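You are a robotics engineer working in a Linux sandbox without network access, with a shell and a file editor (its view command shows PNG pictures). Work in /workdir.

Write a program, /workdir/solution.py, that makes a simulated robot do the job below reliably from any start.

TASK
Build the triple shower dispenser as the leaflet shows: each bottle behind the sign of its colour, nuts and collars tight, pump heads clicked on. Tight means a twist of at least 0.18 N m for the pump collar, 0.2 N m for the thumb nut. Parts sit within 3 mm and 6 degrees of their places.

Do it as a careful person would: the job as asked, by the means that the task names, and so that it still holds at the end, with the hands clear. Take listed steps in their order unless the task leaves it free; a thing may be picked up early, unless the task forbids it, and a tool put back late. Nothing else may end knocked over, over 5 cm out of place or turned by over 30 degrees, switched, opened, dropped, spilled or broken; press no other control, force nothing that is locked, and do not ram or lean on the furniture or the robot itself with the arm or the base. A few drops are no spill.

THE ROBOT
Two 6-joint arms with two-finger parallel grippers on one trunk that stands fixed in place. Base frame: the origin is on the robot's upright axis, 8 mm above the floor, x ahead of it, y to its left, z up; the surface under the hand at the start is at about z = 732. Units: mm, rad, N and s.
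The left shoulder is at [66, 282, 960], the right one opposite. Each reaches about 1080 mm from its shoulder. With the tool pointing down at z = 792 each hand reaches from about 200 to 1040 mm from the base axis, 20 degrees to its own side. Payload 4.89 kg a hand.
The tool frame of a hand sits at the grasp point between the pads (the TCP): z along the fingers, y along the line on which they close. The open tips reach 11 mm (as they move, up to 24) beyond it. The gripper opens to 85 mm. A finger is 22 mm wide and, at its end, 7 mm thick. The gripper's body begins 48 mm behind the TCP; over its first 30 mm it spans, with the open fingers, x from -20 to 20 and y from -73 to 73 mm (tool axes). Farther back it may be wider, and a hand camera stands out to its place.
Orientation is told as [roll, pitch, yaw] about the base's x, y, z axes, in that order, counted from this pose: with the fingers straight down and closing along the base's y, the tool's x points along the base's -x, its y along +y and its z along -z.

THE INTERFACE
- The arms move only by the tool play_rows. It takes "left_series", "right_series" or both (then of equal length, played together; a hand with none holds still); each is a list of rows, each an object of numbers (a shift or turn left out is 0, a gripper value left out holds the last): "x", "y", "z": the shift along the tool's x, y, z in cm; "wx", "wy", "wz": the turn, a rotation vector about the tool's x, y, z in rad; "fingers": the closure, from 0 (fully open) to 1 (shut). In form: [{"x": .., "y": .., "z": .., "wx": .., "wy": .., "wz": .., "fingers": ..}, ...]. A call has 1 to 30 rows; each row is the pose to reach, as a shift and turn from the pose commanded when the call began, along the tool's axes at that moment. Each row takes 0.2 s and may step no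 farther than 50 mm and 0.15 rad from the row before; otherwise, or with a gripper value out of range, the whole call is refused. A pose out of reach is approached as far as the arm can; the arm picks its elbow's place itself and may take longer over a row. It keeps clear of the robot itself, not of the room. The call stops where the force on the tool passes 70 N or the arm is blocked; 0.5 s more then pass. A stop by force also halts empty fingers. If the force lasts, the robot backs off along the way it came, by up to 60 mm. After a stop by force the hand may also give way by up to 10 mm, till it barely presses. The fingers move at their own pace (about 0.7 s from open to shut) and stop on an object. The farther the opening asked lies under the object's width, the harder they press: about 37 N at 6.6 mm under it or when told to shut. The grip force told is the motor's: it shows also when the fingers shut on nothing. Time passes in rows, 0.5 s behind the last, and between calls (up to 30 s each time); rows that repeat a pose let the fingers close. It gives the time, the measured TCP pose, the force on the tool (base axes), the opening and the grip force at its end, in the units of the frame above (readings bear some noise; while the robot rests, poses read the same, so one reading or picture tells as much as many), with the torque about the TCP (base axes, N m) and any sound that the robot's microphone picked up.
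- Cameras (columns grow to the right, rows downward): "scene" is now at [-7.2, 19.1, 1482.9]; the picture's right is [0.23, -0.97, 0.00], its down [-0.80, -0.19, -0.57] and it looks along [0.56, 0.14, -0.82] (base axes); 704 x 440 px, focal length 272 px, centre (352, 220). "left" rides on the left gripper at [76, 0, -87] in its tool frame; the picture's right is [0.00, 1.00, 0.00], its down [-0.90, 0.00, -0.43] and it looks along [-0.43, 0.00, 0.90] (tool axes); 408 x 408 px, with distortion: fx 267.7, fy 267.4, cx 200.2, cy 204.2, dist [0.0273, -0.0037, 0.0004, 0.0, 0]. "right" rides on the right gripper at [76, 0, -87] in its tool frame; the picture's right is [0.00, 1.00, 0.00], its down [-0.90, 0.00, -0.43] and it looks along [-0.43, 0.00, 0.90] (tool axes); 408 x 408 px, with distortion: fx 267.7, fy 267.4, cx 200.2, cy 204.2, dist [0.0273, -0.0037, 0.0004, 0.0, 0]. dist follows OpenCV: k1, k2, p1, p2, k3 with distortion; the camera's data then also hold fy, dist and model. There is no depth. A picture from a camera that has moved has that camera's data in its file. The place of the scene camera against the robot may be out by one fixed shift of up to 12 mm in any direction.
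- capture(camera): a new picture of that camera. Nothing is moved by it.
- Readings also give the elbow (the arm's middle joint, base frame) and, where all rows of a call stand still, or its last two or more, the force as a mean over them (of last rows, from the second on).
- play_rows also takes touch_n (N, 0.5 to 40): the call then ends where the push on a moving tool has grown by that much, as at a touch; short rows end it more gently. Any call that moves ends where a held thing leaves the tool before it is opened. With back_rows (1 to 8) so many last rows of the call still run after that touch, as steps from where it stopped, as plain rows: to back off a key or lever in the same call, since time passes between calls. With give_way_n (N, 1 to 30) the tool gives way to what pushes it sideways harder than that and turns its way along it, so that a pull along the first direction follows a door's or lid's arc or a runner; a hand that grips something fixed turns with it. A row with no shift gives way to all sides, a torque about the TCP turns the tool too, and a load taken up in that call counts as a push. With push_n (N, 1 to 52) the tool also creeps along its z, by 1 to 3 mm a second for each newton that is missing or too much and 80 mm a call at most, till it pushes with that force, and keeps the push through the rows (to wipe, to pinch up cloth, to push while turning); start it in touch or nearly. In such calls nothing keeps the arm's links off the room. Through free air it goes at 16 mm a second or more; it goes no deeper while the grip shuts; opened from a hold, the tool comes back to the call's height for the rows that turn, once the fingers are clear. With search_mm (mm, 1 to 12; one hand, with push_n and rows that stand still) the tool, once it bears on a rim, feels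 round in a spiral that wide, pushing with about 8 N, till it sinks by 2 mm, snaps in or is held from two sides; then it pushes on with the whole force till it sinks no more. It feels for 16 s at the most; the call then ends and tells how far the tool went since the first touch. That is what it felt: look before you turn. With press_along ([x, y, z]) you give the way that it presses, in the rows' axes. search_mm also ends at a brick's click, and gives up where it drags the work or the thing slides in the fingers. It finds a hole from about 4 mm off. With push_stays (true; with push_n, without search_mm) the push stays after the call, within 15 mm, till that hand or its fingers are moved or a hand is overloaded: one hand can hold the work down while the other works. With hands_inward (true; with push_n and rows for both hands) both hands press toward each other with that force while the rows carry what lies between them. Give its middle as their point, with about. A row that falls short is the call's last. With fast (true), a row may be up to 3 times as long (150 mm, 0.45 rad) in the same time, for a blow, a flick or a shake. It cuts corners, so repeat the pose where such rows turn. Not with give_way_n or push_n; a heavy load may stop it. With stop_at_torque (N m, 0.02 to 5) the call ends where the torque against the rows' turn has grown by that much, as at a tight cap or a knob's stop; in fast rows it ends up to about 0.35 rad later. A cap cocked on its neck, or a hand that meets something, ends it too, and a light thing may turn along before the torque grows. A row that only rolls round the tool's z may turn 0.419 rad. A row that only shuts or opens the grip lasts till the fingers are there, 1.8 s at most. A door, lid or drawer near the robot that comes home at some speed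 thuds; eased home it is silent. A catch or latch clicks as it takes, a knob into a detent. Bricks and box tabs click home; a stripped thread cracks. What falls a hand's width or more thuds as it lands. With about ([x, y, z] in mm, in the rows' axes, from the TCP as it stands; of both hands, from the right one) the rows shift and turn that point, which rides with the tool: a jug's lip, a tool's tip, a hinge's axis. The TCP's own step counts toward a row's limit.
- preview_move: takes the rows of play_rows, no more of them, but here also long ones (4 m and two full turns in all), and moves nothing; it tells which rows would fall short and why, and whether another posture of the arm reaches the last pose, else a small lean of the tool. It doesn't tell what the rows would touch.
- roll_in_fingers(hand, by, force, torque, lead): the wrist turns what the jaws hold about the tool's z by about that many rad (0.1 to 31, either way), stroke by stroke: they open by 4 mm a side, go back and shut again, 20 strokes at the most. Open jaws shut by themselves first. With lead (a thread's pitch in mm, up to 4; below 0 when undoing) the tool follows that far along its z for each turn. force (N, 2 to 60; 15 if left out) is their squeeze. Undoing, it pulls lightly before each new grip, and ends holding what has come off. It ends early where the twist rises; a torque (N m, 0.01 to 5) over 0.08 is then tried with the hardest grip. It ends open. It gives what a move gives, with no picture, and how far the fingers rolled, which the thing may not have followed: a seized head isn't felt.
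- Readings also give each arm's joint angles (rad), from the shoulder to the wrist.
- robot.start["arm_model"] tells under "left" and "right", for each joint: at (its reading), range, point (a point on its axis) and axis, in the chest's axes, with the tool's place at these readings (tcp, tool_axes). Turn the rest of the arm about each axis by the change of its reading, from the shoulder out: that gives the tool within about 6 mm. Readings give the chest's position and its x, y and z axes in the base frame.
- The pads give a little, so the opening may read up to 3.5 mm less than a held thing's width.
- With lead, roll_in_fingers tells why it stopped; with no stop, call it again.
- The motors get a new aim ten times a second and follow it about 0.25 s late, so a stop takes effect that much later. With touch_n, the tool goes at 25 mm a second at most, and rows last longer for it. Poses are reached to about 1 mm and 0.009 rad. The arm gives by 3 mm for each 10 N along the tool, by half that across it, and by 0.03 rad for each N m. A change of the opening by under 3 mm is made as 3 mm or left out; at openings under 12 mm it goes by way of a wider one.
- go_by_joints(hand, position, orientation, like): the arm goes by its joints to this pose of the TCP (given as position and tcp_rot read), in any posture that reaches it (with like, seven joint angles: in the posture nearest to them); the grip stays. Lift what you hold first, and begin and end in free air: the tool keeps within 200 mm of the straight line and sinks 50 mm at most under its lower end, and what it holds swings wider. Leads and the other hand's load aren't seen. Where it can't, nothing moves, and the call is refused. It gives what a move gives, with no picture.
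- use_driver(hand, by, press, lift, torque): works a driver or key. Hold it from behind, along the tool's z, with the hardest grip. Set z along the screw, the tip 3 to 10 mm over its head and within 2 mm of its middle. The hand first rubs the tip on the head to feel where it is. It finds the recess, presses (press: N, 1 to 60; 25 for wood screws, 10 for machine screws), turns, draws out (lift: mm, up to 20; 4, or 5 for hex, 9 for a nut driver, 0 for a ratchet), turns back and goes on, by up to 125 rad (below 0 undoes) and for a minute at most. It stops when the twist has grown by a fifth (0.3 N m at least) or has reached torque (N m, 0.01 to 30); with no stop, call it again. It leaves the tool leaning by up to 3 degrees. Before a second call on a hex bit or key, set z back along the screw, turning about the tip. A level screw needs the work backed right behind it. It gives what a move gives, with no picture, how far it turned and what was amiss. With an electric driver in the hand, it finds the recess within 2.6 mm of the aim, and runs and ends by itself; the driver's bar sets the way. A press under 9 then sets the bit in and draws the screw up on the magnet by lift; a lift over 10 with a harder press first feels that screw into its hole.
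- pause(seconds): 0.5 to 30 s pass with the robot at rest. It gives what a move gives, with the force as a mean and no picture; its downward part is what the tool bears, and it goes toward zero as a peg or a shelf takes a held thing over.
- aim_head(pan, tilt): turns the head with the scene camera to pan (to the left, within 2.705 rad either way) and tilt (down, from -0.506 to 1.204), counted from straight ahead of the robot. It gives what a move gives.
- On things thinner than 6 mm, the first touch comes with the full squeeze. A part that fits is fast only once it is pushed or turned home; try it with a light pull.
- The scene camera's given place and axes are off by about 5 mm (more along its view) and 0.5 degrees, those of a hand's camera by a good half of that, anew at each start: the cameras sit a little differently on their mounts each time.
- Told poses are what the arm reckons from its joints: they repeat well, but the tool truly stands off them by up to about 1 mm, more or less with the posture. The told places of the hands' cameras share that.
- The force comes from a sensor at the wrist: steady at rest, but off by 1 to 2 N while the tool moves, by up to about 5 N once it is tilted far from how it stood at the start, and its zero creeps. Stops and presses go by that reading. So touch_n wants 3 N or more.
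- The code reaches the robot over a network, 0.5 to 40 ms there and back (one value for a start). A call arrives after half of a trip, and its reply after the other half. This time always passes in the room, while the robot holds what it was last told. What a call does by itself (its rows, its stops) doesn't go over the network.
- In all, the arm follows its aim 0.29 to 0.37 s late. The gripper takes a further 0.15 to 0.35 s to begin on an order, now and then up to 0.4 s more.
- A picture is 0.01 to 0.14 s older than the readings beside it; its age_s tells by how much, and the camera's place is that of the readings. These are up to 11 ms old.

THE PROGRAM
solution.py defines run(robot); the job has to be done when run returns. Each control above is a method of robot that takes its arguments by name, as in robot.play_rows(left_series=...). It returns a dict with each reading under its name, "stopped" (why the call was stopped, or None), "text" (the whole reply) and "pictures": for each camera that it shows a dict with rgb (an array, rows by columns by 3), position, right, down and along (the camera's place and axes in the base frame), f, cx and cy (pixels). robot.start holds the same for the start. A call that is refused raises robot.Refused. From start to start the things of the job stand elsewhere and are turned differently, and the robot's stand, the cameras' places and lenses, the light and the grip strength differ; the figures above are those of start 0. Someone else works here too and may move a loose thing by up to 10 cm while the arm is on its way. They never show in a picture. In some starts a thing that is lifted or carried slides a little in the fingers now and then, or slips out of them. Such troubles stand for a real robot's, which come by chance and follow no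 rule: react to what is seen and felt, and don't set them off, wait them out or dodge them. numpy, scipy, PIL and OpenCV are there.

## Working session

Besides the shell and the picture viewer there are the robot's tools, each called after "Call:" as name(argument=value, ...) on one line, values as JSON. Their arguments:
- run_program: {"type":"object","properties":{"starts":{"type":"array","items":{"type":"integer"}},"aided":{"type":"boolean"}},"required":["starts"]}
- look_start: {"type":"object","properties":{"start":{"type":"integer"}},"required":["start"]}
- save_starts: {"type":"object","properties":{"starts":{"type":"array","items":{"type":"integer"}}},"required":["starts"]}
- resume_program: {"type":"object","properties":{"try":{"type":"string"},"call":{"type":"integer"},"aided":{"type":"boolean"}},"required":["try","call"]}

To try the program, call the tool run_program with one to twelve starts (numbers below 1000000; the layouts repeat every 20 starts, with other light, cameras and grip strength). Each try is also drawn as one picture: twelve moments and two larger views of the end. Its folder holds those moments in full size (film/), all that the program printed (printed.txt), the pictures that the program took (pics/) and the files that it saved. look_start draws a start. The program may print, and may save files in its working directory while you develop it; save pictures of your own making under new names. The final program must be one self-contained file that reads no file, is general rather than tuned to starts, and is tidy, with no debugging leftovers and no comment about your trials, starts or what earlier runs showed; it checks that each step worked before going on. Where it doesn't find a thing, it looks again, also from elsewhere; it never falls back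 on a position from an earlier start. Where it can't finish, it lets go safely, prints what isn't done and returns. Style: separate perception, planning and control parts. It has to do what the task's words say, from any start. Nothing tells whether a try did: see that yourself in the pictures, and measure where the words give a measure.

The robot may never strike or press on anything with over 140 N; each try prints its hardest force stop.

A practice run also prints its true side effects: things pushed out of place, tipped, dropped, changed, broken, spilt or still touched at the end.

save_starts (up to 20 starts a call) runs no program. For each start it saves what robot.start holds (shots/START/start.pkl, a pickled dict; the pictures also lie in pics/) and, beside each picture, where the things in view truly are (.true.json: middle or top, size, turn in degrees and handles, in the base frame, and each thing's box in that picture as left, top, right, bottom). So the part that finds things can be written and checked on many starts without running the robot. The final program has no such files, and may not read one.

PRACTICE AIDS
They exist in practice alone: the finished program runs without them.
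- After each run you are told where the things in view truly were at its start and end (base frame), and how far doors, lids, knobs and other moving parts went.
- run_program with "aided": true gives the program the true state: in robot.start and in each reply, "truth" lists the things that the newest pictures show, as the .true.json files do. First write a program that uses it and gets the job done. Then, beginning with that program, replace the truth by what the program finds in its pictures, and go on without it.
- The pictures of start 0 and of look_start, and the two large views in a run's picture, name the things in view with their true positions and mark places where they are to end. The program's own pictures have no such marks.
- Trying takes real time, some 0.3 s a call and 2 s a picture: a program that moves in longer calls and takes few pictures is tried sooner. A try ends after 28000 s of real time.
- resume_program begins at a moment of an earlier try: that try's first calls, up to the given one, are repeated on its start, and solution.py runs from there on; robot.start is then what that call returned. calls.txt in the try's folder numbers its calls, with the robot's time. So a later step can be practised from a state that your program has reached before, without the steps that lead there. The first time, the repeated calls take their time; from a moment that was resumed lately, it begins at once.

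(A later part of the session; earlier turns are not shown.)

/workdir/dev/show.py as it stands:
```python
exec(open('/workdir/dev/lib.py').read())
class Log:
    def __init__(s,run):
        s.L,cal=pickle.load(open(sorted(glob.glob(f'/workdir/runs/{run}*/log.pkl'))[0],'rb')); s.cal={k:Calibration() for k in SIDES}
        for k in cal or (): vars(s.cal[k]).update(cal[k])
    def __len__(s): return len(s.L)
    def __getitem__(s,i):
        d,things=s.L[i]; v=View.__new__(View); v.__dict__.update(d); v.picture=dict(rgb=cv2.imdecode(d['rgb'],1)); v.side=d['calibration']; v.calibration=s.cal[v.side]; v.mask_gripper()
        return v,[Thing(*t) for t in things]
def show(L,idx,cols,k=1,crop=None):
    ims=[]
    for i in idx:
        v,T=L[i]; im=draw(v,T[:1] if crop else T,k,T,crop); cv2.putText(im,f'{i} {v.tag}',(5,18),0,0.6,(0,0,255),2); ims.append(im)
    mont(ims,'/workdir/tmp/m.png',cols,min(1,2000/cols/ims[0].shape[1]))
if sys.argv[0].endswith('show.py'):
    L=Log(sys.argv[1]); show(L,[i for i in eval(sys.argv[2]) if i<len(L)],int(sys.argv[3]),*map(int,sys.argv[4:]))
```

```bash
cd /workdir && cat src/60_plan.py
```

```text
class Scene:
    """The table and all that is known to be on it."""

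    def __init__(self, things):
        self.things, self.fitted, self.tried_grips = things, {}, []
        self.stand, self.leaflet = self.all("stand")[0], self.all("leaflet")[0]
        self.level = self.stand.position[2]
        self.area = ConvexHull([thing.position[:2] for thing in things]).equations

    def all(self, kind):
        return [thing for thing in self.things if thing.kind == kind]

    def loose(self, kind, colour):
        return [thing for thing in self.all(kind) if thing.colour == colour and thing not in self.fitted.values()]

    def besides(self, thing):
        return [other for other in self.things if other is not thing]

    def with_arm(self, reach, tool, opening):
        """The scene with a hand and its arm in it, for the other arm to keep clear of."""
        ball = np.vstack([ring(np.cos(angle), np.sin(angle), count=8) for angle in (-1.2, -0.4, 0.4, 1.2)])
        ball, joints = 0.9 * LIMB_RADIUS * ball, reach.limbs(tool)[[0, 2, 6, -1]]
        limbs = Shape([np.vstack([ball + start, ball + end]) for start, end in itertools.pairwise(joints)], step=30.0)
        scene = copy.copy(self)
        scene.things = self.things + [hand(tool, opening), Thing("arm", np.eye(4), 1.0, shape=limbs)]
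        return scene

    def on_board(self, part):
        return part.kind == "head" and part.frame[2, 2] > 0.98 and 5 < part.position[2] - self.level < 16

    def tries_near(self, thing):
        return sum(thing.distance_to(grip[None, :3, 3], 30.0) < 25 for grip in self.tried_grips)

    def tries_like(self, tools):
        """How often each tool pose, or one much like it, has been tried in this step."""
        return sum(ramp(length(tools[..., :3, 3] - grip[:3, 3]), 40, 10)
                   * ramp((tools * grip)[..., :3, :3].sum((-1, -2)), 2.3, 3) for grip in self.tried_grips)

    def move_stand(self, frame):
        (move, spin), about = difference(self.stand.frame, frame), self.stand.position
        for thing in (self.stand, *self.fitted.values()):
            thing.frame = nudged(thing.frame, move, spin, about)

    def clearance(self, body, ignore=(), cap=20.0):
        gaps = [body.gap(thing, cap + 10) - 10 if thing.kind == "leaflet" else body.gap(thing, cap)
                for thing in self.things if thing not in ignore]
        return min(gaps + [cap, body.heights[0] - self.level + 1])

    def arm_clearance(self, reach, tool, opening, ignore=(), cap=20.0):
        """The clearance of a hand and its arm; below zero where the pose is out of reach."""
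        if reach.room(tool) < 3:
            return -100.0
        limbs = reach.limbs(tool)
        lowest = limbs[:, 2].min() - self.level
        near = [thing for thing in self.things if lowest < 280 or thing.kind in ("leaflet", "hand", "arm")]
        to_wall = self.leaflet.position[0] + 190 - limbs[:, 0].max()
        free = min(lowest, to_wall, *(thing.distance_to(limbs, cap + LIMB_RADIUS) for thing in near))
        return min(free - LIMB_RADIUS, self.clearance(hand(tool, opening), ignore, cap))

    def lift_height(self, part, frame):
        """How far a part has to rise from a frame to come clear of what it rests in."""
        below = [thing for thing in self.besides(part) if part.at(frame).gap(thing) < 1.5]
        heights = (h for h in range(10, 130, 10) if all(part.at(raised(frame, h)).gap(thing) > 3 for thing in below))
        return max(next(heights, 130) + 10, 30)


def parking_pose(side):
    sign = 1 if side == "left" else -1
    return tool_pose((380, 700 * sign, 1140), 0.8 * sign)


def survey_poses(side, attempt):
    """High poses from which a hand sees its half of the table; they differ from one attempt to the next."""
    outer, inner = (500, 200) if side == "left" else (-400, -100)
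    yaw = (0, 0.7, -0.7)[attempt % 3]
    return [camera_pose(np.array([x, y - 120 * yaw, 1220]), 0, yaw, 0.26)
            for x, y in ((380, outer), (680, outer), (680, inner), (380, inner))]


def calibration_poses(reach, stand):
    """Poses over the stand that differ in the wrist's roll."""
    out = unit((stand.position - reach.base) * (1, 1, 0))
    poses = [tool_pose(stand.position, bearing(out), np.cross(-UP, out) * lean) @ shift(z=-250)
             for lean in np.arange(0, 1, 0.05)]
    tool = next((tool for tool in poses if reach.room(tool) > 15), poses[-1])
    return [tool @ turn(2, reach.posture(tool)[1] - roll) for roll in np.linspace(-2.5, 2.5, 5)]


def plan_path(scene, reach, start, end, opening, load=None):
    """A free way between two tool poses. An empty hand goes high; a load goes slowly and no higher than need be."""
    def clearance(tool):
        free = scene.arm_clearance(reach, tool, opening, [load])
        return min(free, scene.clearance(load.at(tool @ inverse(start) @ load.frame), [load])) if load else free

    def over(tool, height, pull):
        toward = (reach.base + (480, -0.2 * reach.base[1], 0) - tool[:3, 3]) * (1, 1, 0)
        return nudged(tool, unit(toward) * min(pull, length(toward)) + UP * (height - tool[2, 3]))

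    def climbing_late(level_leg):
        heights = [start[2, 3] + max(scene.level + 40 - load.heights[0], 0)]
        for tool in level_leg:
            heights.append(next((height for height in np.arange(heights[-1], tool[2, 3], 10)
                                 if clearance(over(tool, height, 0)) >= 20), tool[2, 3]))
        heights = np.array(heights[1:])
        return [over(tool, max(heights[i:] - 20 * np.arange(-1, len(heights) - i - 1).clip(0)), 0)
                for i, tool in enumerate(level_leg)]

    lowest, distance = max(start[2, 3], end[2, 3]), length(end[:2, 3] - start[:2, 3])
    cruise = scene.level + (start[2, 3] - load.heights[0] + 40 if load else 25 + min(160, distance))
    needed = [18, np.clip(clearance(start) - 1, -20, 8), np.clip(clearance(end) - 1, 0, 8)]
    options = itertools.product((0, 50, 120, 300), lowest + np.arange(0, 360, 20))
    for pull, height in sorted(options, key=lambda option: option[0] + abs(option[1] - cruise)):
        corners = [start, over(start, height, pull), over(end, height, pull), end]
        if min(map(reach.room, corners[1:])) >= 3 and all(
                clearance(tool) >= least for i, least in zip((1, 0, 2), needed)
                for tool in reach.sweep(*corners[i:i + 2], 20.0)):
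            if load and not pull:
                corners[1:3] = climbing_late(corners[1:2] + reach.sweep(*corners[1:3], 20.0))[:-1] + corners[2:3]
            return [tool for a, b in zip(corners, corners[1:]) if not np.allclose(a, b, atol=1e-3)
                    for tool in reach.sweep(a, b, 30.0 if load else 40.0)]
    return None


def final_descent(scene, path, bottom):
    """The index from which a path only sinks among the things on the table, till its lowest point is at the bottom."""
    heights = np.array([tool[2, 3] for tool in path])
    sinking = (np.diff(heights, prepend=np.inf) < -0.5) & (heights - heights[-1:] + bottom < scene.level + TALLEST)
    return len(path) - np.cumprod(sinking[::-1]).sum()


def plan_opening(scene, reach, tool, opening):
    """The nearest pose, on a free way straight behind or above a tool pose, where the hand has room to open wide."""
    for direction in (-tool[:3, 2], UP):
        for there in (nudged(tool, way * direction) for way in range(0, 120, 8)):
            if scene.arm_clearance(reach, there, FULL_OPENING) > 6:
                return there
            if scene.arm_clearance(reach, there, opening) < MARGIN:
                break
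    return None


def plan_view(scene, reach, target, distance, yaw, tilt=0.4):
    """A free tool pose whose camera looks at the target, as near as may be to the wished direction."""
    options = itertools.product(np.arange(-8, 8) * PI / 8, (-0.3, 0, 0.25, 0.5, 0.75), (0, 40, 90, 160))
    for swing, lean, back in sorted(options, key=lambda o: abs(o[0]) + 2 * abs(o[1]) + o[2] / 70):
        tool = camera_pose(target, distance + back, yaw + swing, tilt + lean)
        if reach.room(tool) > 20 and tool[2, 2] < -0.6 and scene.arm_clearance(reach, tool, FULL_OPENING, cap=30) >= 30:
            return tool
    return None


ROUND = np.arange(ANY_TURN) * 2 * PI / ANY_TURN
ACROSS, ALONG, ON_END = np.array([0, PI]), np.array([0.5 * PI, 1.5 * PI]), None
STEEP, ANY_TILT = np.arange(-45, 46, 15), np.arange(-105, 106, 15)
SLANTED = np.array([-60, -45, -30, 30, 45, 60])
BESIDE_SPOUT, NEAR_SPOUT = np.r_[ALONG - 0.45, ALONG + 0.45], np.r_[ACROSS - 0.55, ACROSS + 0.55]
# Where a part may be pinched: a point, turns about the part's axis, tilts (degrees), the width there,
# how far the tips reach beyond the point, and a cost.
PINCHES = {
    "tray": [((x, y, 15), ACROSS, STEEP, 2.8, 6, abs(x) / 40) for x in (0, -45, 45) for y in (-14.5, 14.5)]
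    + [((x, 0, 11), ACROSS, STEEP, 31.8, 6, 3) for x in (-45, 0, 45)]
    + [((x, 0, 10), turns, (0, 180), width, 2, 3) for x in (-45, 0, 45)
       for turns, width in ((ACROSS, 31), (ON_END, 20))],
    "sign": [((0, 0, 22), ACROSS, STEEP, 4, 7, 0), ((0, 0, 14), ALONG, (-90, 90), 49.8, 0.5, 3),
             ((0, 0, 4), ALONG, (-45, 45), 49.8, -10.3, 3), ((0, 0, 9), ALONG, (-60, 60), 49.8, -5.8, 3),
             ((0, 0, 6), ACROSS, STEEP + 180, 4, 7, 4), ((19, 0, 14), (0,), STEEP + 90, 4, 7, 4),
             ((-19, 0, 14), (0,), STEEP - 90, 4, 7, 4), ((0, 0, 14), ALONG, range(0, 360, 15), 49.8, 0.5, 5)]
    + [((x, 0, 14), ON_END, range(0, 360, 15), 28, 0.5, 4) for x in (0, -18, 18)],
    "bottle": [((0, 0, 106), ROUND, ANY_TILT, 24.6, 13, 0)]
    + [((0, 0, z), ROUND[::6], ANY_TILT, 49.4, 12, 2) for z in (70, 50)],
    "stand": [((x, ROW_Y, 92), ROUND, SLANTED, 14.5, 9, 0) for x in (-POST_X, POST_X)],
    "bar": [((x, 0, 2.5), ACROSS, STEEP, 43.4, 6, abs(x) / 15) for x in (0, -33, 33)]
    + [((x, y, 2.5), ON_END, (0, 180), 5, 6, 4) for x in (-33, 33) for y in (-14, 14)],
    "nut": [((0, 0, 10.5), ROUND, ANY_TILT, 26, 6.5, 0), ((0, 0, 13), ROUND, SLANTED, 26, 5, 1),
            ((0, 0, 3), ROUND, SLANTED + 180, 26, 5, 1)],
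    "collar": [((0, 0, 10), ROUND, ANY_TILT, 31.8, 6.5, 0), ((0, 0, 16), ROUND, SLANTED, 31.8, 9, 1),
               ((0, 0, 1), ROUND, SLANTED + 180, 31.8, 9, 1)],
    "insert": [((0, 0, 111), ROUND, (-15, 0, 15), 15.3, 5.5, 0), ((0, 0, 129), ROUND, ANY_TILT, 7.9, 6, 2),
               ((0, 0, 101.7), ROUND, ANY_TILT, 24.1, 5.5, 4), ((0, 0, 87), ROUND, (-90, 90), 14, 5.5, 3)],
    "head": [((0, 0, 19.5), ALONG, ANY_TILT, 23.6, 9, 0), ((0, 0, 19.5), BESIDE_SPOUT, ANY_TILT, 23.6, 9, 1),
             ((0, 0, 19.5), ALONG, (180,), 23.6, 2.5, 2), ((0, 0, 25), NEAR_SPOUT, SLANTED, 23.6, 4.9, 3),
             ((0, 0, 19.5), NEAR_SPOUT, np.r_[SLANTED, SLANTED + 180, -90, 90], 23.6, 2.1, 3),
             ((0, 0, 5), ROUND, np.r_[SLANTED, 0] + 180, 18.4, 6, 3)],
}
PLAY, HOVER, MARGIN, SIDE_STEP = 11.0, 45.0, 1.2, 100


class Grasp:
    """A pose of the tool in a part's frame."""

    def __init__(self, part, frame, width, cost):
        self.part, self.frame, self.width, self.cost = part, frame, width, cost
        self.opening = width + PLAY

    def sound(self):
        """Whether the shut hand meets the part with the faces of its pads alone."""
        return self.part.kind == "tray" or hand(self.frame, self.width + 2).gap(self.part) > 0


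@functools.cache
def grasps(kind, scale):
    part, found = Thing(kind, np.eye(4), scale), []
    for point, turns, tilts, width, bite, cost in PINCHES[kind]:
        attitudes = [turn(0, angle) for angle in ALONG] if turns is ON_END else [turn(2, angle) for angle in turns]
        shortenings = (0, 1.2, 2.5, 5)[:2 + (bite > 2) + (bite > 5)]
        for attitude, tilt, shorter in itertools.product(attitudes, np.radians(tilts), shortenings):
            frame = (pose(np.array(point) * scale) @ attitude @ turn(1, tilt) @ TOOL_DOWN
                     @ shift(z=bite - shorter - tip_depth(width * scale)))
            found.append(Grasp(part, frame, width * scale, cost + 0.5 * shorter))
    return found


class Move(NamedTuple):
    """A way to take a part to a goal, with the straight lift at its start and the straight descent at its end."""
    arm: object
    grasp: Grasp
    goal: np.ndarray
    lift: float
    descent: float
    final: bool = True


def plan_move(scene, arms, part, frame, goals, descent, margin, goal_costs=0.0, coaxial=False):
    """The easiest move that takes a part from a frame to one of the goals, if there is any."""
    def free(arm, grasp, tool):
        return grasp.sound and all(scene.arm_clearance(arm.reach, tool @ shift(z=-back), grasp.opening, [part]) > margin
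                                   for back in (0, 15, 30, HOVER))

    def cost(arm, tools, widths, rise):
        tips = tools[..., 2, 3] + tools[..., 2, 2] * tip_depth(widths) - 11 * abs(tools[..., 2, 0]) - (
            widths / 2 + 7) * abs(tools[..., 2, 1])
        costs = [arm.reach.cost(poses) for poses in (tools, raised(tools, rise), tools @ shift(z=-HOVER))]
        return np.where(tips > scene.level + 0.5, np.max(costs, axis=0) + scene.tries_like(tools), np.inf)

    lift, goals = scene.lift_height(part, frame), np.array(goals)
    options = [grasp for grasp in grasps(part.kind, part.scale) if not coaxial or grasp.frame[2, 2] < -0.999]
    tools, widths = frame @ np.array([grasp.frame for grasp in options]), np.array([grasp.width for grasp in options])
    starts = [(grasp.cost + first, arm, grasp) for arm in arms
              for grasp, first in zip(options, cost(arm, tools, widths, lift))]
    best, least = None, np.inf
    for first, arm, grasp in sorted(starts, key=lambda start: start[0]):
        if first >= least:
            break
        totals = first + goal_costs + cost(arm, goals @ grasp.frame, grasp.width, descent + 15)
        order = np.argsort(totals)[:(totals < least).sum()]
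        if len(order) and free(arm, grasp, frame @ grasp.frame):
            index = next((index for index in order if free(arm, grasp, goals[index] @ grasp.frame)), None)
            if index is not None:
                best, least = Move(arm, grasp, goals[index], lift, descent), totals[index]
    return best


class Step:
    """A step of the leaflet: a part and its place in the stand.

    The part comes straight down from the entry height and may be stopped at the landing height, both counted from
    its place. Where it has a host, it is centred on that earlier part.
    """

    def __init__(self, kind, place, entry, landing=0.0, colour=None, host=None):
        self.kind, self.place, self.entry, self.landing = kind, place, entry, landing
        self.colour, self.host = colour, host

    def __str__(self):
        side = ("left ", "middle ", "right ")[1 + int(np.sign(self.place[0]))]
        return (f"{self.colour} " if self.colour else "" if self.kind in ("tray", "bar") else side) + self.kind

    def goals(self, scene):
        frame = scene.stand.place(*self.place)
        if self.host:
            host = scene.fitted[self.host]
            frame[:2, 3] = host.to_base(host.shape.corners.max(0) * UP)[:2]
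        return alike(self.kind, frame)

    def goal_near(self, scene, frame):
        return min(self.goals(scene), key=lambda goal: length(difference(goal, frame)[1]))

    def goal_turned_like(self, scene, frame):
        goal = self.goals(scene)[0]
        return goal @ turn(2, bearing((inverse(goal) @ frame)[:3, 0]))

    def likely_frames(self, scene):
        """Where a part that was let go over its place may have stayed."""
        return [raised(self.goals(scene)[0], height) for height in {0, 0.8 * self.landing}]

    def holds(self, scene, part, fastened=True):
        """Whether the part is at its place. Till it is fastened it may be as high as its landing, turned any way."""
        move, spin = difference(self.goal_near(scene, part.frame), part.frame)
        rise = 0.0 if fastened else self.landing
        tilted = part.frame[2, 2] < np.cos(np.radians(10 if rise else 6))
        turned = not rise and SYMMETRY[part.kind] != ANY_TURN and length(spin) > np.radians(6)
        return length(move - UP * np.clip(move[2], 0, rise)) < 3 and not tilted and not turned


def leaflet_steps():
    columns = list(zip((-PITCH, 0, PITCH), COLOUR_ORDER))
    tray = Step("tray", (0, TRAY_Y, PLATE), 9)
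    signs = [Step("sign", (x, SIGN_Y, PLATE), 9, colour=colour) for x, colour in columns]
    bottles = [Step("bottle", (x, ROW_Y, PLATE), 24, colour=colour) for x, colour in columns]
    bar = Step("bar", (0, ROW_Y, POST_SHOULDER), 25)
    nuts = [Step("nut", (x, ROW_Y, POST_SHOULDER + BAR_TOP), 16, 9.8) for x in (-POST_X, POST_X)]
    inserts = [Step("insert", (*step.place[:2], PLATE + BOTTLE_TOP - FLANGE), 101, host=step) for step in bottles]
    collars = [Step("collar", (*step.place[:2], 116.2), 45, 8.3, host=step) for step in bottles]
    heads = [Step("head", (*step.place[:2], 149.8), 13, 8.3, host=step) for step in collars]
    return [tray, *signs, *bottles, bar, *nuts, *inserts, *collars, *heads]


# The torque (N m) to which a part is tightened, and its thread's lead.
THREADS = {"nut": (0.3, 1.2), "collar": (0.27, 3.0)}


def plan_fitting(scene, arms, part, frame, step, margin=MARGIN):
    """The easiest move that takes a part from a frame straight to its place in the stand."""
    keep_face = np.array([0, 4]) if step.kind == "sign" else 0.0
    return plan_move(scene, arms, part, frame, step.goals(scene), step.entry * part.scale, margin,
                     goal_costs=keep_face, coaxial=step.kind in THREADS)


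def plan_twist(scene, arm, head):
    """Tool poses that turn a gripped head to and fro on its stem, as far as there is room."""
    def turned(angle):
        return nudged(arm.aim, spin=angle * UP, about=head.position)

    def free(angle):
        return scene.arm_clearance(arm.reach, turned(angle), arm.opening, [head]) > 0

    back, forth = ([0, *itertools.takewhile(free, way * np.linspace(0.05, 0.5, 10))][-1] for way in (-1, 1))
    swing = np.sin(np.arange(1, 28).clip(0, 24) * PI / 12)
    return [turned(angle) for angle in np.interp(swing, (-1, 0, 1), (back, 0, forth))]


def tips_on(point, yaw, lean):
    """The tool pose that has the lowest edge of the shut finger tips on a point."""
    tool = tool_pose(point, yaw, lean)
    return tool @ shift(*(9, 5) * np.clip(15 * tool[2, :2], -1, 1), -tip_depth(0))


def plan_hold_down(scene, arm, board, head):
    """The easiest tool pose in which shut fingers hold the board down beside its pegs, while a head is pulled off."""
    def free(tool):
        way_in = [tool @ shift(z=-back) for back in range(0, SIDE_STEP + 1, 20)]
        return all(hand(there, 0).gap(pegs) > 4 and scene.arm_clearance(arm.reach, there, 0, [board]) > 4
                   for there in way_in) and plan_path(scene, arm.reach, arm.aim, way_in[-1], 0)

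    pegs, tools, costs = Thing("pegs", board.frame, board.scale), [], []
    spots = [(x, y, 10) for x in (-79, -60, -30, 0, 30, 60, 79) for y in (-25, 0, 25)
             if abs(x - board.to_local(head.position)[0]) > 40]
    for spot, heading, tilt, side in itertools.product(spots, ROUND[::2], (0.5, 0.7, 0.9, 1.1), ROUND[::6]):
        lean = tilt * np.array([np.sin(heading), -np.cos(heading), 0])
        tools.append(tips_on(board.to_base(spot), heading + side, lean))
        costs.append((abs(spot[0]) > 70) + 0.5 * (abs(spot[1]) > 20))
    costs = costs + arm.reach.cost(np.array(tools)) + scene.tries_like(np.array(tools))
    return next((tools[index] for index in np.argsort(costs) if costs[index] < np.inf and free(tools[index])), None)


def plan_press(scene, arm, head):
    """The easiest tool pose in which shut fingers press on the middle of a head's top."""
    top = head.to_base(head.shape.corners.max(0) * UP)
    lean = np.cross(-UP, unit((top - arm.reach.base) * (1, 1, 0)))
    yaws = lean_and_yaw(arm.aim)[1], *ROUND
    tools = [tips_on(top, yaw, lean * tilt) for yaw in yaws for tilt in np.arange(0, 0.6, 0.1)]
    return min(tools, key=lambda tool: arm.reach.cost(raised(tool, HOVER)) + 0.15 * length(difference(arm.aim, tool)[1])
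               + 10 * (scene.leaflet.gap(hand(tool, FULL_OPENING)) < 15))


def plan_pull(scene, arms):
    """Where a post is too far off for a nut to be screwed on: the least slide of the stand that brings it in reach."""
    def room(frame):
        tops = stand.at(frame).to_base([(x, ROW_Y, POST_TOP) for x in (-POST_X, POST_X)])
        return min(max(arm.reach.room(tool_pose(top + (HOVER + 12) * UP)) for arm in arms) for top in tops)

    def free(frame):
        return all(stand.at(frame).gap(thing) > min(stand.gap(thing) - 1, 8) for thing in scene.besides(stand))

    stand = scene.stand
    if room(stand.frame) > 12:
        return None
    slides = itertools.product(range(0, 41, 5), ROUND[::2], np.radians(np.arange(-20, 21, 4)))
    frames = [nudged(stand.frame, (way * np.cos(heading), way * np.sin(heading), 0), angle * UP)
              for way, heading, angle in sorted(slides, key=lambda slide: slide[0] + 100 * abs(slide[2]))]
    for wanted in (28, 18, 10):
        for frame in frames:
            if room(frame) > wanted and free(frame):
                move = plan_move(scene, arms, stand, stand.frame, [frame], 0, MARGIN)
                if move:
                    return move
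    return None


def free_spots(scene, part, count):
    """Places on the bare table, among the kit and handy for both arms, with room round them for a part."""
    def room(spot):
        column = np.array([(*spot, scene.level + height) for height in (4, 60, 110)])
        return min(thing.distance_to(column, wanted) for thing in scene.besides(part))

    wanted = part.shape.radius * part.scale + 55
    spots = np.array(list(itertools.product(range(330, 900, 30), range(-420, 450, 30))), float)
    spots = spots[(spots @ scene.area[:, :2].T + scene.area[:, 2]).max(1) < 0]
    spots = spots[np.argsort([length(spot - (520, 0)) - 12 * room(spot) for spot in spots])]
    chosen = []
    while len(spots) and len(chosen) < count:
        chosen.append(spots[0])
        spots = spots[length(spots - spots[0]) > 120]
    return chosen


def plan_route(scene, arms, part, step):
    """The first of the fewest moves that take a part to its place; between them it is put on the table and taken anew.

    Where no such moves lead on, it is let go on a free spot, tipped toward upright if may be, to settle by itself.
    """
    def onward(frame, stops, margin=MARGIN):
        if not stops:
            return plan_fitting(scene, arms, part, frame, step, margin)
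        goals = [goal for stop in stops for goal in alike(part.kind, stop)]
        move = plan_move(scene, arms, part, frame, goals, 10, margin)
        return move and move._replace(final=False)

    def put_down(downs, height=0.0):
        frames = [shift(*spot) @ turn(2, yaw) @ part.resting(down, scene.level + height).frame
                  for spot in spots for down in downs for yaw in ROUND[::3]]
        return [frame for frame in frames if all(part.at(frame).gap(thing) > 8 for thing in scene.besides(part))]

    move, stops = onward(part.frame, []), []
    if move:
        return move
    spots = free_spots(scene, part, 3)
    frames = put_down([down for down, height in RESTS[part.kind] if height == 0])
    while not move:
        leads_on = [onward(frame, stops) is not None for frame in frames]
        stops, frames = ([frame for frame, good in zip(frames, leads_on) if good == wanted] for wanted in (True, False))
        stops = [stop for stop in stops if length(stop[:3, 3] - part.position) > 20
                 or all(abs(stop - frame)[:3, :3].max() > 0.2 for frame in alike(part.kind, part.frame))]
        if not stops:
            break
        move = onward(part.frame, stops)
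    down = -part.frame[2, :3]
    tipped = [turn(np.argmax(part.shape.half[:2]), angle)[:3, :3] @ down for angle in (-1.0, 1.0)]
    tipped = [other for other in tipped if other[2] < down[2] - 0.3]
    for margin, stops in itertools.product((MARGIN, -2.0), (put_down(tipped, 10), put_down([down]))):
        move = move or onward(part.frame, stops, margin)
    return move
```

```bash
cd /workdir && cat src/70_arm.py && cat dev/tslide.py && cat dev/base.py && cat dev/hook.py
```

```text
# =============================================================================
# CONTROL: one arm
# =============================================================================
POSE_SCATTER = np.diag([0.35] * 3 + [0.003] * 3) ** 2


class Trouble(Exception):
    """A step did not work out."""


class Arm:
    def __init__(self, robot, side):
        self.robot, self.side, self.calibration = robot, side, Calibration()
        self.reach = Reach(robot.start["arm_model"][side], np.array(robot.start["chest position"]))
        self.load, self.hold, self.width, self.clicked = None, None, 0.0, False
        self.read(robot.start)
        self.told_aim, self.doubt, self.resting = self.told, 0.1 * POSE_SCATTER, True

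    @property
    def tool(self):
        return self.calibration.offset @ self.told

    @property
    def aim(self):
        return self.calibration.offset @ self.told_aim

    @aim.setter
    def aim(self, tool):
        self.told_aim = inverse(self.calibration.offset) @ tool

    @property
    def parked(self):
        return length(difference(self.aim, parking_pose(self.side))[0]) < 10

    def read(self, reply):
        def value(name):
            return np.array(reply[f"{self.side}_{name}"], float)

        self.told = pose(value("position"), Rotation.from_euler("xyz", value("tcp_rot")).as_matrix()) @ TOOL_DOWN
        self.force, self.opening = value("contact_force"), float(value("opening"))
        self.stopped = reply["stopped"] or ("out of reach" if "out of reach" in reply["text"] else "")
        self.clicked |= any(sound in str(reply.get("heard")) for sound in ("snap", "click"))
        if self.load:
            self.load.frame = self.tool @ self.hold

    def check_load(self):
        if self.load and ("left the tool" in self.stopped or self.opening < max(self.width - 5, 0.3 * self.width)):
            lost, self.load = self.load, None
            raise Trouble(f"the {lost} slipped out of the fingers")

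    def rows(self, poses, opening=None):
        rows = []
        for target in poses:
            step = inverse(self.aim) @ target
            values = np.r_[step[:3, 3] / 10, Rotation.from_matrix(step[:3, :3]).as_rotvec()]
            rows.append(dict(zip(("x", "y", "z", "wx", "wy", "wz"), values.tolist())))
            if opening is not None:
                rows[-1]["fingers"] = float(np.clip(1 - opening / FULL_OPENING, 0, 1))
        return {f"{self.side}_series": rows}

    def play(self, poses, opening=None, **options):
        """Runs through the poses, a row each; tells whether the last was reached without a stop."""
        for first in range(0, len(poses), 30):
            batch, start = poses[first:first + 30], self.aim
            self.read(self.robot.play_rows(**self.rows(batch, opening), **options))
            self.aim, self.resting = batch[-1], False
            move = self.aim[:3, 3] - start[:3, 3]
            lever = np.block([[np.eye(3), np.cross(move, np.eye(3))], [np.zeros((3, 3)), np.eye(3)]])
            self.doubt = lever @ self.doubt @ lever.T
            if "on the row's line" in self.stopped:
                self.aim = nudged(self.aim, unit(move) * (unit(move) @ difference(self.aim, self.tool)[0]))
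                self.doubt[:3, :3] += 0.2 * np.outer(unit(move), unit(move))
            elif self.stopped or {"push_n", "give_way_n"} & set(options):
                self.lose_aim()
            self.check_load()
            if self.stopped:
                return False
        return True

    def line(self, tool, step=10.0, **options):
        reached = self.play(straight(self.aim, tool, step), **options)
        self.rest()
        return reached

    def feel(self, move, force=4.0):
        """Moves slowly by a vector; tells whether something was touched on the way."""
        return not self.line(nudged(self.aim, move), 3.0, touch_n=force)

    def push_down(self, force, poses=None, **options):
        self.play(poses or [self.aim] * 8, push_n=force, press_along=(-self.aim[2, :3]).tolist(), **options)

    def roll(self, angle, lead, torque):
        """Turns what is between the fingers and lets go of it; tells why the turning stopped."""
        self.load = None
        self.read(self.robot.roll_in_fingers(hand=self.side, by=angle, force=15, lead=float(lead), torque=torque))
        self.lose_aim()
        return self.stopped

    def fingers(self, opening):
        self.load = None
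        if abs(opening - self.opening) > 1:
            self.play([self.aim], opening)
            self.rest()

    def lose_aim(self):
        self.aim, self.doubt, self.resting = self.tool, 4 * POSE_SCATTER, False

    def rest(self):
        """Lets the arm settle. Rows count from the commanded pose, so its estimate is corrected by the reading."""
        if not self.resting:
            self.read(self.robot.pause(seconds=0.5))
            self.resting = True
            miss = np.r_[difference(self.aim, self.tool)]
            if length(miss[:3]) > 3 or length(miss[3:]) > 0.03:
                self.doubt = 1000 * POSE_SCATTER
            gain = self.doubt @ np.linalg.inv(self.doubt + POSE_SCATTER)
            self.aim = nudged(self.aim, *np.split(gain @ miss, 2))
            self.doubt = self.doubt - gain @ self.doubt + 0.01 * POSE_SCATTER

    def look(self):
        self.rest()
        picture = self.robot.capture(camera=self.side)["pictures"][self.side]
        return View(picture, self.told, self.opening, self.calibration)


import sys; args=sys.argv[1:]; sys.argv=['x']
exec(open('/workdir/dev/show.py').read())
np.set_printoptions(precision=1); n=0; t0=time.time(); cau=float(os.environ.get('C',1))
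for d in sorted(sum((glob.glob(f'/workdir/runs/{p}*/log.pkl') for p in args),[])):
    r=d.split('/')[-2]; L=Log(r); tag=[e[0]['tag'] for e in L.L]
    for i in range(2,len(L)):
        if tag[i]==tag[i-1]=='insert'!=tag[i-2]:
            a,T=L[i-1]; hold=inverse(a.tool)@T[0].frame
            for j in i-1,i:
                v=L[j][0]; p=T[0].at(v.tool@hold); f=find_slide(p,v,cau); n+=1
                if f is not None:
                    P=v.tool@shift(z=tip_depth(v.opening)-5); m=inverse(P)@f@inverse(p.frame)@P; hold=inverse(v.tool)@f
                    c=[u for u in v.truth if p.kind in u['name'] and length(u['centre']-p.pivot)<25]
                    print(f'{r}:{j}',p.kind,'%.2f>%.2f'%(agreement(p,[v]),agreement(p.at(f),[v])),m[:3,3],np.degrees(difference(np.eye(4),m)[1])[1:],*[('true',u['tilt'],round(p.heights[0]-u['foot_top_z'][0])) for u in c],flush=True)
print(n,time.time()-t0)
import sys; args=sys.argv[1:]; sys.argv=['x']; __name__='x'
exec(open('/workdir/dev/tplan.py').read()); exec(open('/workdir/dev/show.py').read().split('\n',1)[1])
def state(run,i,step=None):
    L=Log(run); v,T=L[i]; n=int(run.split('start')[1])%20; _,arms=load(n); sc=Scene(T); st=leaflet_steps()
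    if step:
        si=[str(s) for s in st].index(step)
        for s in st[:si]: sc.fitted[s]=min(sc.all(s.kind),key=lambda t:length(t.position-s.goals(sc)[0][:3,3]))
        st=st[si]
    return L,v,T,sc,arms,st


# ---------------- dev hooks
import pickle,time,traceback,sys
np.set_printoptions(suppress=True,precision=1,linewidth=200)
class D: log=[]; tr=open('trace.txt','w'); b=None; calls=0; t0=time.time(); truth={}; stack=[]; t=0; focus=None
_print=print
def T(*a): _print(*a,file=D.tr,flush=True)
def print(x): T('  >',x); x.startswith(('The','Stop')) and _print(x[:70])
def dd(a,b):
    m,s=difference(a,b); return '%s %s'%(m,np.degrees(s))
def snap(): return [(t.kind,t.frame.copy(),t.scale,t.colour) for t in ([D.focus] if D.focus else [])+[t for t in (D.b.scene.things if D.b and D.b.scene else []) if t is not D.focus]]
def wrap_(cls,name,before=None,after=None):
    if not hasattr(cls,name): return
    f=getattr(cls,name)
    def g(*a,**k):
        c=before(*a,**k) if before else None
        if cls is Builder: D.stack.append(name)
        try: r=f(*a,**k)
        except Exception as e:
            if not getattr(e,'told',0): e.told=1; T('  !! %s in %s [view %d call %d]'%(str(e)[:200],name,len(D.log),D.calls),'' if isinstance(e,Trouble) else traceback.format_exc())
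            raise
        finally:
            if cls is Builder: D.stack.pop()
        if after: after(c,r,*a,**k)
        return r
    setattr(cls,name,g)
def _read(c,r,s,reply):
    D.calls+=1; D.t=reply['t']; s.reply=reply; s.heard=str(reply.get('heard',''))
    if s.heard or (s.stopped and "row's line" not in s.stopped): T('    ~ t%.1f'%D.t,s.stopped[:120],'| heard',s.heard,'open',s.opening,s.told[:3,3],s.force)
wrap_(Arm,'read',after=_read)
def _look(c,v,s):
    D.calls+=1; d=dict(v.__dict__); d['rgb']=cv2.imencode('.jpg',v.rgb.astype(np.uint8),[1,96,cv2.IMWRITE_JPEG_SAMPLING_FACTOR,0x111111])[1]; d['clear']=d['picture']=None
    d['calibration']=s.side; d['tag']=([x for x in D.stack if x not in('travel',)] or ['?'])[-1]; d['truth']=D.truth; d['call']=D.calls; D.log.append((d,snap()))
wrap_(Arm,'look',after=_look)
wrap_(Arm,'roll',lambda s,*a,**k:s.tool,lambda c,r,s,*a,**k:T('    roll',a[0],s.reply.get('fingers rolled'),s.reply.get('strokes'),dd(c,s.tool)))
wrap_(Arm,'push_down',lambda s,*a,**k:s.tool,lambda c,r,s,*a,**k:T('    push',(a[0],),'twist' if a[1:] and a[1] else '',k,dd(c,s.tool),s.force))
def _do(s,step,*a): D.b=s; T('==',step,'view',len(D.log),'call',D.calls,'t %.0f real %.0f'%(D.t,time.time()-D.t0))
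wrap_(Builder,'do',_do)
for n in 'explore find sight insert screw press travel recover set_down withdraw pull_stand locate_stand lift inspect'.split(): wrap_(Builder,n)
def _pick(s,part,m):
    D.focus=part; T('  pick',m.arm.side,'at',part.position-[0,0,s.scene.level],'up %.0f'%np.degrees(np.arccos(part.frame[2,2].clip(-1,1))),'cost',m.grasp.cost,'tilt %.0f'%np.degrees(np.arccos(-m.grasp.frame[2,2].clip(-1,1))),'lift',m.lift,'' if m.final else 'RELAY')
wrap_(Builder,'plan',after=lambda c,r,s,part,step:_pick(s,part,r))
wrap_(Builder,'grip',after=lambda c,r,s,arm,part,g:T('    held %.1f/%.1f t%.1f'%(arm.opening,g.width,D.t)))
def _sight(s,part,*a): return part.frame,len(D.log)
def _sighted(c,r,s,part,*a): T('    sight',dd(c[0],part.frame),'like',*['%.2f'%x for x in D.like[-2:]])
wrap_(Builder,'sight',_sight,_sighted)
_lk=likeness; D.like=[]
def likeness(*a): r=_lk(*a); D.like=D.like[-3:]+[r]; return r
_ft=fit
def fit(t,*a,**k): D.f0=t.frame; D.q=_ft(t,*a,**k); D.f1=t.frame; D.ft=t; return D.q
_se=search
def search(w,*a,**k):
    r=_se(w,*a,**k)
    if D.b and D.b.scene: T('    search',w,[('%.2f'%q,t.position-[0,0,D.b.scene.level],int(np.degrees(np.arccos(t.frame[2,2].clip(-1,1))))) for q,t in r[:1]])
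    return r
_st=settle
def settle(t,*a):
    r=_st(t,*a)
    if D.stack[-1:]==['inspect']: T('== inspect',t,'%.2f'%r[0],dd(t.frame,r[1].frame))
    return r
def tru(t,R=np.eye(3)):
    c=[u for u in D.truth if t.kind in u['name']]
    if not c: return ''
    u=min(c,key=lambda u:length(u['centre']-t.pivot)); return 'true %s'%(np.r_[(u['centre']-t.pivot)[:2],u['foot_top_z'][0]-t.heights[0]]@R)
def _hold(c,r,s,arm,*a):
    m=arm.hold@inverse(c)
    if arm.hold is not c: T('    hold SLID',a[1:],m[:3,3],np.degrees(difference(np.eye(4),m)[1]),'view',len(D.log)-1)
wrap_(Builder,'check_hold',lambda s,arm,*a:arm.hold,_hold)
wrap_(Builder,'track_stand',lambda s,*a:s.scene.stand.frame,lambda c,r,s,*a:T('    stand %.2f'%D.q,dd(c,s.scene.stand.frame)))
wrap_(Builder,'lower',after=lambda c,r,s,arm,goal,*a:T('    lower',dd(goal,arm.load.frame),arm.force))
_ver=Builder.verify
def verify(s,arm,step,part):
    try: return _ver(s,arm,step,part)
    finally: T('    verify %.2f'%D.like[-1],dd(step.goal_near(s.scene,part.frame),part.frame))
Builder.verify=verify; wrap_(Builder,'verify')
wrap_(Builder,'twist_off',lambda s,arm:arm.tool,lambda c,r,s,arm:T('    twist_off',dd(c,arm.tool),arm.force))
_sc=share_carried
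def share_carried(*a): r=_sc(*a); T('    share %.2f'%r); return r
def judge(robot):
    b=D.b; st=b.scene.stand; arm=min(b.arms,key=lambda a:length(a.reach.base-st.position)); TT=[]
    for yaw in (-0.9,0.6):
        b.go(arm,plan_view(b.scene,arm.reach,st.to_base([0,0,90]),330,yaw,0.6)); D.focus=None; arm.look()
        for t in robot.capture(camera=arm.side).get('truth',[]):
            if not any(u['name']==t['name'] and length(np.subtract(u['centre'],t['centre']))<5 for u in TT): TT.append(t)
    b.park(arm); pickle.dump(TT,open('truth.pkl','wb'))
_run=run
def run(robot):
    cap=robot.capture
    class R:
        def __getattr__(s,n): return getattr(robot,n)
        def capture(s,**k): r=cap(**k); D.truth=r.get('truth',[]); return r
    try:
        _run(R())
        if 'truth' in robot.start: judge(robot)
    except Exception: T(traceback.format_exc()); _print(traceback.format_exc()[-600:])
    T('END t %.0f real %.0f calls %d'%(D.t,time.time()-D.t0,D.calls))
    pickle.dump((D.log,{a.side:vars(a.calibration) for a in D.b.arms} if D.b else None),open('log.pkl','wb'))
```

```bash
cd /workdir && cat src/30_vision.py && sed -n 1,194p src/20_models.py | grep -n -i -A8 'head'
```

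```text
# =============================================================================
# PERCEPTION: the models' edges are matched with edges in the hand cameras' pictures
# =============================================================================
NEARBY = np.array([3, 3, 0, 0, 0, 0.03])
ON_TABLE = np.array([20, 20, 0, 0, 0, 0.5])
UPRIGHT = np.array([20, 20, 10, 0, 0, 0.5])
ANY_WAY = np.array([20, 20, 10, 0.3, 0.3, 0.5])
WIDE, MEDIUM, FINE = (20, 14, 10, 7, 5, 3, 2, 2), (8, 5, 3, 2, 2), (3, 2, 2)
PAINTS = ("dark", "blue", "green", "yellow", "wood", "pale")


class Calibration:
    """How a hand's camera truly sits on its mount, and how far the hand stands off its told place."""

    def __init__(self):
        self.mount, self.offset = np.eye(4), np.eye(4)


class View:
    """A picture from a hand camera, with the places of the camera and of its hand."""

    def __init__(self, picture, told_tool, opening, calibration):
        self.picture, self.told_tool, self.opening, self.calibration = picture, told_tool, opening, calibration
        axes = np.column_stack([picture[key] for key in ("right", "down", "along")])
        self.told = pose(picture["position"], Rotation.from_matrix(axes).as_matrix())
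        self.focal = np.array([picture["f"], picture.get("fy", picture["f"])])
        self.centre = np.array([picture["cx"], picture["cy"]])
        self.distortion = np.array(picture.get("dist", np.zeros(5)), float)
        self.mask_gripper()

    def mask_gripper(self):
        self.clear = np.zeros(self.rgb.shape[:2], np.uint8)
        self.clear[3:-3, 3:-3] = 1
        for corners in fingers_and_palm(self.opening):
            outline = cv2.convexHull(self.project(apply(self.tool, corners))[0].round().astype(np.int32))
            cv2.fillConvexPoly(self.clear, outline, 0)
            cv2.polylines(self.clear, [outline], True, 0, 5)
        black = np.median(self.rgb[self.clear == 0], axis=0) + 3
        self.white = black / black.mean() * np.percentile(self.rgb[self.clear > 0].mean(1), 80)

    @property
    def rgb(self):
        return np.asarray(self.picture["rgb"], np.float32)

    @property
    def camera(self):
        return self.calibration.offset @ self.told @ self.calibration.mount

    @property
    def tool(self):
        return self.calibration.offset @ self.told_tool

    @property
    def eye(self):
        return self.camera[:3, 3]

    def project(self, points):
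        """Pixels and depths of points given in the base frame."""
        local = apply(inverse(self.camera), points)
        flat = local[..., :2] / np.maximum(local[..., 2:], 5.0)
        return self._distort(flat) * self.focal + self.centre, local[..., 2]

    def _distort(self, flat):
        k1, k2, p1, p2, k3 = self.distortion
        x, y = flat[..., 0], flat[..., 1]
        r2 = np.minimum(x * x + y * y, 2.0)
        radial = 1 + r2 * (k1 + r2 * (k2 + r2 * k3))
        return np.stack([x * radial + 2 * p1 * x * y + p2 * (r2 + 2 * x * x),
                         y * radial + p1 * (r2 + 2 * y * y) + 2 * p2 * x * y], -1)

    def sees(self, pixels):
        """Whether pixels lie in the picture and off the gripper."""
        columns = np.clip(pixels[..., 0].round().astype(int), 0, self.clear.shape[1] - 1)
        rows = np.clip(pixels[..., 1].round().astype(int), 0, self.clear.shape[0] - 1)
        return self.clear[rows, columns] > 0

    def tones(self):
        """The picture with its hues smoothed and strengthened."""
        grey = self.rgb.mean(2, keepdims=True)
        return grey + 2.6 * cv2.GaussianBlur(self.rgb - grey, (0, 0), 0.8)

    def paints(self):
        """How well each pixel suits each paint, from 0 to 255. The gripper gives the white balance."""
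        red, green, blue = np.moveaxis(np.log((cv2.GaussianBlur(self.rgb, (0, 0), 0.7) + 3) / self.white), -1, 0)
        warm, gold, light = red - green, green - blue, (red + green + blue) / 3
        grey = ramp(np.hypot(warm, gold), 0.42, 0.27)
        paints = (grey * ramp(light, -0.3, -0.6),
                  ramp(warm + gold, -0.2, -0.4) * ramp(gold, 0, -0.1),
                  ramp(warm, -0.15, -0.3) * ramp(gold, -0.05, 0.1),
                  ramp(2 * gold - warm, 0.4, 0.7) * ramp(warm, -0.15, -0.05),
                  ramp(warm + gold, 0.25, 0.45) * ramp(warm, 0.02, 0.12),
                  grey * ramp(light, -0.9, -0.55))
        return {name: (255 * paint).astype(np.uint8) for name, paint in zip(PAINTS, paints)}

    def painted(self, paint, pixels):
        return sample(self.paints[paint], pixels) / np.float32(255)


def ramp(value, zero, one):
    return np.clip((value - zero) / (one - zero), 0, 1)


def sample(image, pixels):
    pixels = np.asarray(pixels, np.float32)
    return cv2.remap(image, pixels[..., 0], pixels[..., 1], cv2.INTER_LINEAR, borderMode=cv2.BORDER_REPLICATE)


class Outline:
    """The edge points of a thing that one view shows."""

    def __init__(self, thing, view, others=(), masked=True):
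        shape, eye = thing.shape, thing.to_local(view.eye)
        sight = eye - shape.points
        front_a, front_b = (sight * shape.normal_a).sum(1) > 0, (sight * shape.normal_b).sum(1) > 0
        index = np.flatnonzero((front_a != front_b) | (shape.sharp & front_a))
        points = thing.to_base(shape.points[index])
        pixels, depth = view.project(points)
        keep = (depth > 20) & (view.sees(pixels) if masked else True)
        if keep.any():
            keep[keep] = ~shape.hides(eye, shape.points[index[keep]])
        for other in others:
            if other is not thing and keep.any():
                keep[keep] = ~other.hides(view.eye, points[keep])
        index, points, pixels, depth = index[keep], points[keep], pixels[keep], depth[keep]
        axes = thing.frame[:3, :3]
        along = view.project(points + 0.5 * shape.tangents[index] @ axes.T)[0] - pixels
        normals = unit(along)[:, ::-1] * (1, -1)
        outward = view.project(points + 0.5 * (shape.normal_a + shape.normal_b)[index] @ axes.T)[0] - pixels
        self.normals = normals * np.where((normals * outward).sum(1) < 0, -1, 1)[:, None]
        self.index, self.points, self.pixels, self.depth = index, points, pixels, depth
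        self.thing, self.view, self.rim = thing, view, (front_a != front_b)[index]
        self.sizes = 2 * length(along) * shape.sizes[index] * thing.scale

    def gradients(self):
        """How many pixels each point moves along its normal for a shift of 1 mm along each base axis."""
        flat = (self.pixels - self.view.centre) / self.view.focal
        local = np.column_stack([self.normals, -(self.normals * flat).sum(1)])
        return (local * self.view.focal[0] / self.depth[:, None]) @ self.view.camera[:3, :3].T

    def match(self, reach):
        """For each point the best edge within reach: its offset (pixels), its strength, how well its paints suit."""
        if not len(self.points):
            return np.zeros((3, 0))
        steps = np.arange(-np.ceil(2 * reach) - 5, np.ceil(2 * reach) + 6) / 2
        line = self.pixels[:, None] + steps[:, None] * self.normals[:, None]
        aside = (self.normals[:, ::-1] * (1, -1))[:, None]
        tones = sum(sample(self.view.tones, line[:, 2:-2] + way * aside) for way in (-1.8, 0, 1.8)) / 3
        strength = length(tones[:, 4:] - tones[:, :-4]) / np.sqrt(3)
        before, here, after = strength[:, :-2], strength[:, 1:-1], strength[:, 2:]
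        steps = steps[5:-5]
        worth = np.sqrt(here) * np.exp(-0.7 * (steps / reach) ** 2) * ((here >= before) & (here > after))
        suits = np.ones_like(worth)
        if reach > 3:
            paint = self.view.painted(self.thing.paint, line)
            suits = 0.12 + 0.88 * self.rim[:, None] * paint[:, :-10] * (1 - 0.8 * paint[:, 10:])
        worth = worth * suits
        best = np.arange(len(worth)), worth.argmax(1)
        bend = np.maximum(2 * here[best] - before[best] - after[best], 1e-6)
        offsets = steps[best[1]] + np.clip(0.25 * (after[best] - before[best]) / bend, -0.25, 0.25)
        return offsets, here[best] * (worth[best] > 0), suits[best]

    def evidence(self, reach):
        """The offsets to the picture's edges, with a robust weight for each."""
        offsets, strength, suits = self.match(reach)
        trust = suits * strength ** 2 / (strength ** 2 + 10.0 ** 2) / (1 + (offsets / (0.38 * reach)) ** 2)
        return offsets, trust * self.sizes * np.where(self.rim, 1.0, 0.5)


def fit(thing, views, freedom, others=(), reaches=MEDIUM, axes=None, riders=()):
    """Moves a thing, with all that rides on it, onto its edges in the views.

    The freedom tells how far it may be off, in mm and rad, along and about the given axes (else the base's).
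    """
    axes = np.eye(3) if axes is None else axes
    freedom, moved = np.asarray(freedom, float), np.zeros(6)
    for reach in reaches:
        normal, pull = np.eye(6), -moved
        pivot = thing.pivot
        for view, member in itertools.product(views, (thing, *riders)):
            outline = Outline(member, view, others)
            offsets, weights = outline.evidence(reach)
            gradients = outline.gradients()
            rows = np.hstack([gradients @ axes, np.cross(outline.points - pivot, gradients) @ axes]) * freedom
            normal = normal + 0.5 * rows.T @ (rows * weights[:, None])
            pull = pull + 0.5 * rows.T @ (weights * offsets)
        step = np.linalg.solve(normal, pull)
        moved = moved + step
        move, spin = (step * freedom).reshape(2, 3) @ axes.T
        if SYMMETRY.get(thing.kind) == ANY_TURN:
            spin = spin - thing.frame[:3, 2] * (thing.frame[:3, 2] @ spin)
        for member in (thing, *riders):
            member.frame = nudged(member.frame, move, spin, pivot)
    return agreement(thing, views, others, riders)


def agreement(thing, views, others=(), riders=()):
    """The share of a thing's visible outline that lies on edges in the pictures."""
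    found, total = 0.0, 10.0
    for view, member in itertools.product(views, (thing, *riders)):
        outline = Outline(member, view, others)
        offsets, strength, _ = outline.match(2.5)
        sizes = outline.sizes * np.where(outline.rim, 1.0, 0.3)
        spread = np.hypot(0.8, 0.4 * view.focal[0] / outline.depth)
        found += sizes @ (np.clip(strength / 6 - 0.3, 0, 1) * np.exp(-0.5 * (offsets / spread) ** 2))
        total += sizes.sum()
    return found / total


58:    "head": Shape([lathe((11.8, 15.5), (11.8, 22.5), (10.8, 23.5)), lathe((9.2, 0), (9.2, 17)),
59-                   rod((0, -8, 18.4), (0, -46.4, 18.4), 3.1), rod((0, -44.9, 18.9), (0, -51, 11.6), 3.1)], step=1.0),
60-    "rack": Shape([block(89, 17, 97.7, 109.2), block(89, 32, 0, 5.8), *(block(4, 17, 5, 99, x) for x in (-85, 85))]),
61-    "holder": Shape([block(100, 20, 0, 5.8), block(100, 3.2, 4, 15, y=5.9), block(100, 3.2, 4, 15, y=-5.9)]),
62-    "board": Shape([block(86, 32, 0, 10)]),
63-    "pegs": Shape([lathe((4, 10), (4, 10 + PEG_HEIGHT), x=x, y=y) for x in (-60, 0, 60) for y in (-11, 11)]),
64-    "trestle": Shape([block(99, 6, 0, 5), block(5, 32, 0, 15, -99), block(5, 32, 0, 15, 99)]),
65-    "leaflet": Shape([np.vstack([rectangle(212, 2, 0), rectangle(212, 2, 272, y=140)])], step=8.0),
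66-}
--
68:PAINT_OF = {"stand": "dark", "collar": "dark", "head": "dark", "pads": "dark", "nut": "yellow",
69-            "rack": "wood", "holder": "wood", "board": "wood", "trestle": "wood",
70-            "tray": "pale", "bar": "pale", "insert": "pale", "leaflet": "pale"}
71-# In how many turns about its own axis a part looks the same.
72-ANY_TURN = 24
73:SYMMETRY = {"tray": 2, "sign": 2, "bottle": 4, "bar": 2, "head": 1,
74-            "nut": ANY_TURN, "insert": ANY_TURN, "collar": ANY_TURN}
75-# The fixtures in which parts wait, with their places there.
76-SEATS = {"sign": ("holder", [(x + dx, 0, 5.5) for x in (-68, 0, 68) for dx in (-7, 0, 7)]),
77-         "insert": ("rack", [(x, 0, 8.5) for x in (-55, 0, 55)])}
78-# The pairs of things of which one may reach into the other.
79:NESTED = ({"insert", "rack"}, {"insert", "bottle"}, {"insert", "bar"}, {"insert", "collar"}, {"insert", "head"},
80:          {"bar", "stand"}, {"bar", "bottle"}, {"bar", "trestle"}, {"head", "board"}, {"nut", "stand"},
81-          {"collar", "bottle"})
82-# How a part may rest: the direction of its own frame that points down, and the height of what bears it.
83-RESTS = {
84-    "tray": [(-UP, 0), ((0, 1, -0.045), 0), (UP, 0)],
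85-    "sign": [(-UP, 5.5), ((0, 1, 0), 0), (-UP, 0)],
86-    "bottle": [(-UP, 0), ((1, 0, 0), 0)],
87-    "bar": [(-UP, 15.6), (-UP, 0)],
88-    "nut": [(-UP, 0), (UP, 0), ((1, 0, 0), 0)],
--
91:    "head": [(-UP, 10.4), ((0, -0.38, -1), 10), ((0, -0.38, -1), 0), (UP, 0),
92-             ((1, -0.2, -0.17), 0), ((-1, -0.2, -0.17), 0)],
93-}
94-
95-
96-def alike(kind, frame):
97-    """The frames in which a part looks as it does in the given one."""
98-    return [frame @ turn(2, angle) for angle in np.linspace(0, 2 * PI, SYMMETRY.get(kind, 1), endpoint=False)]
99-
```

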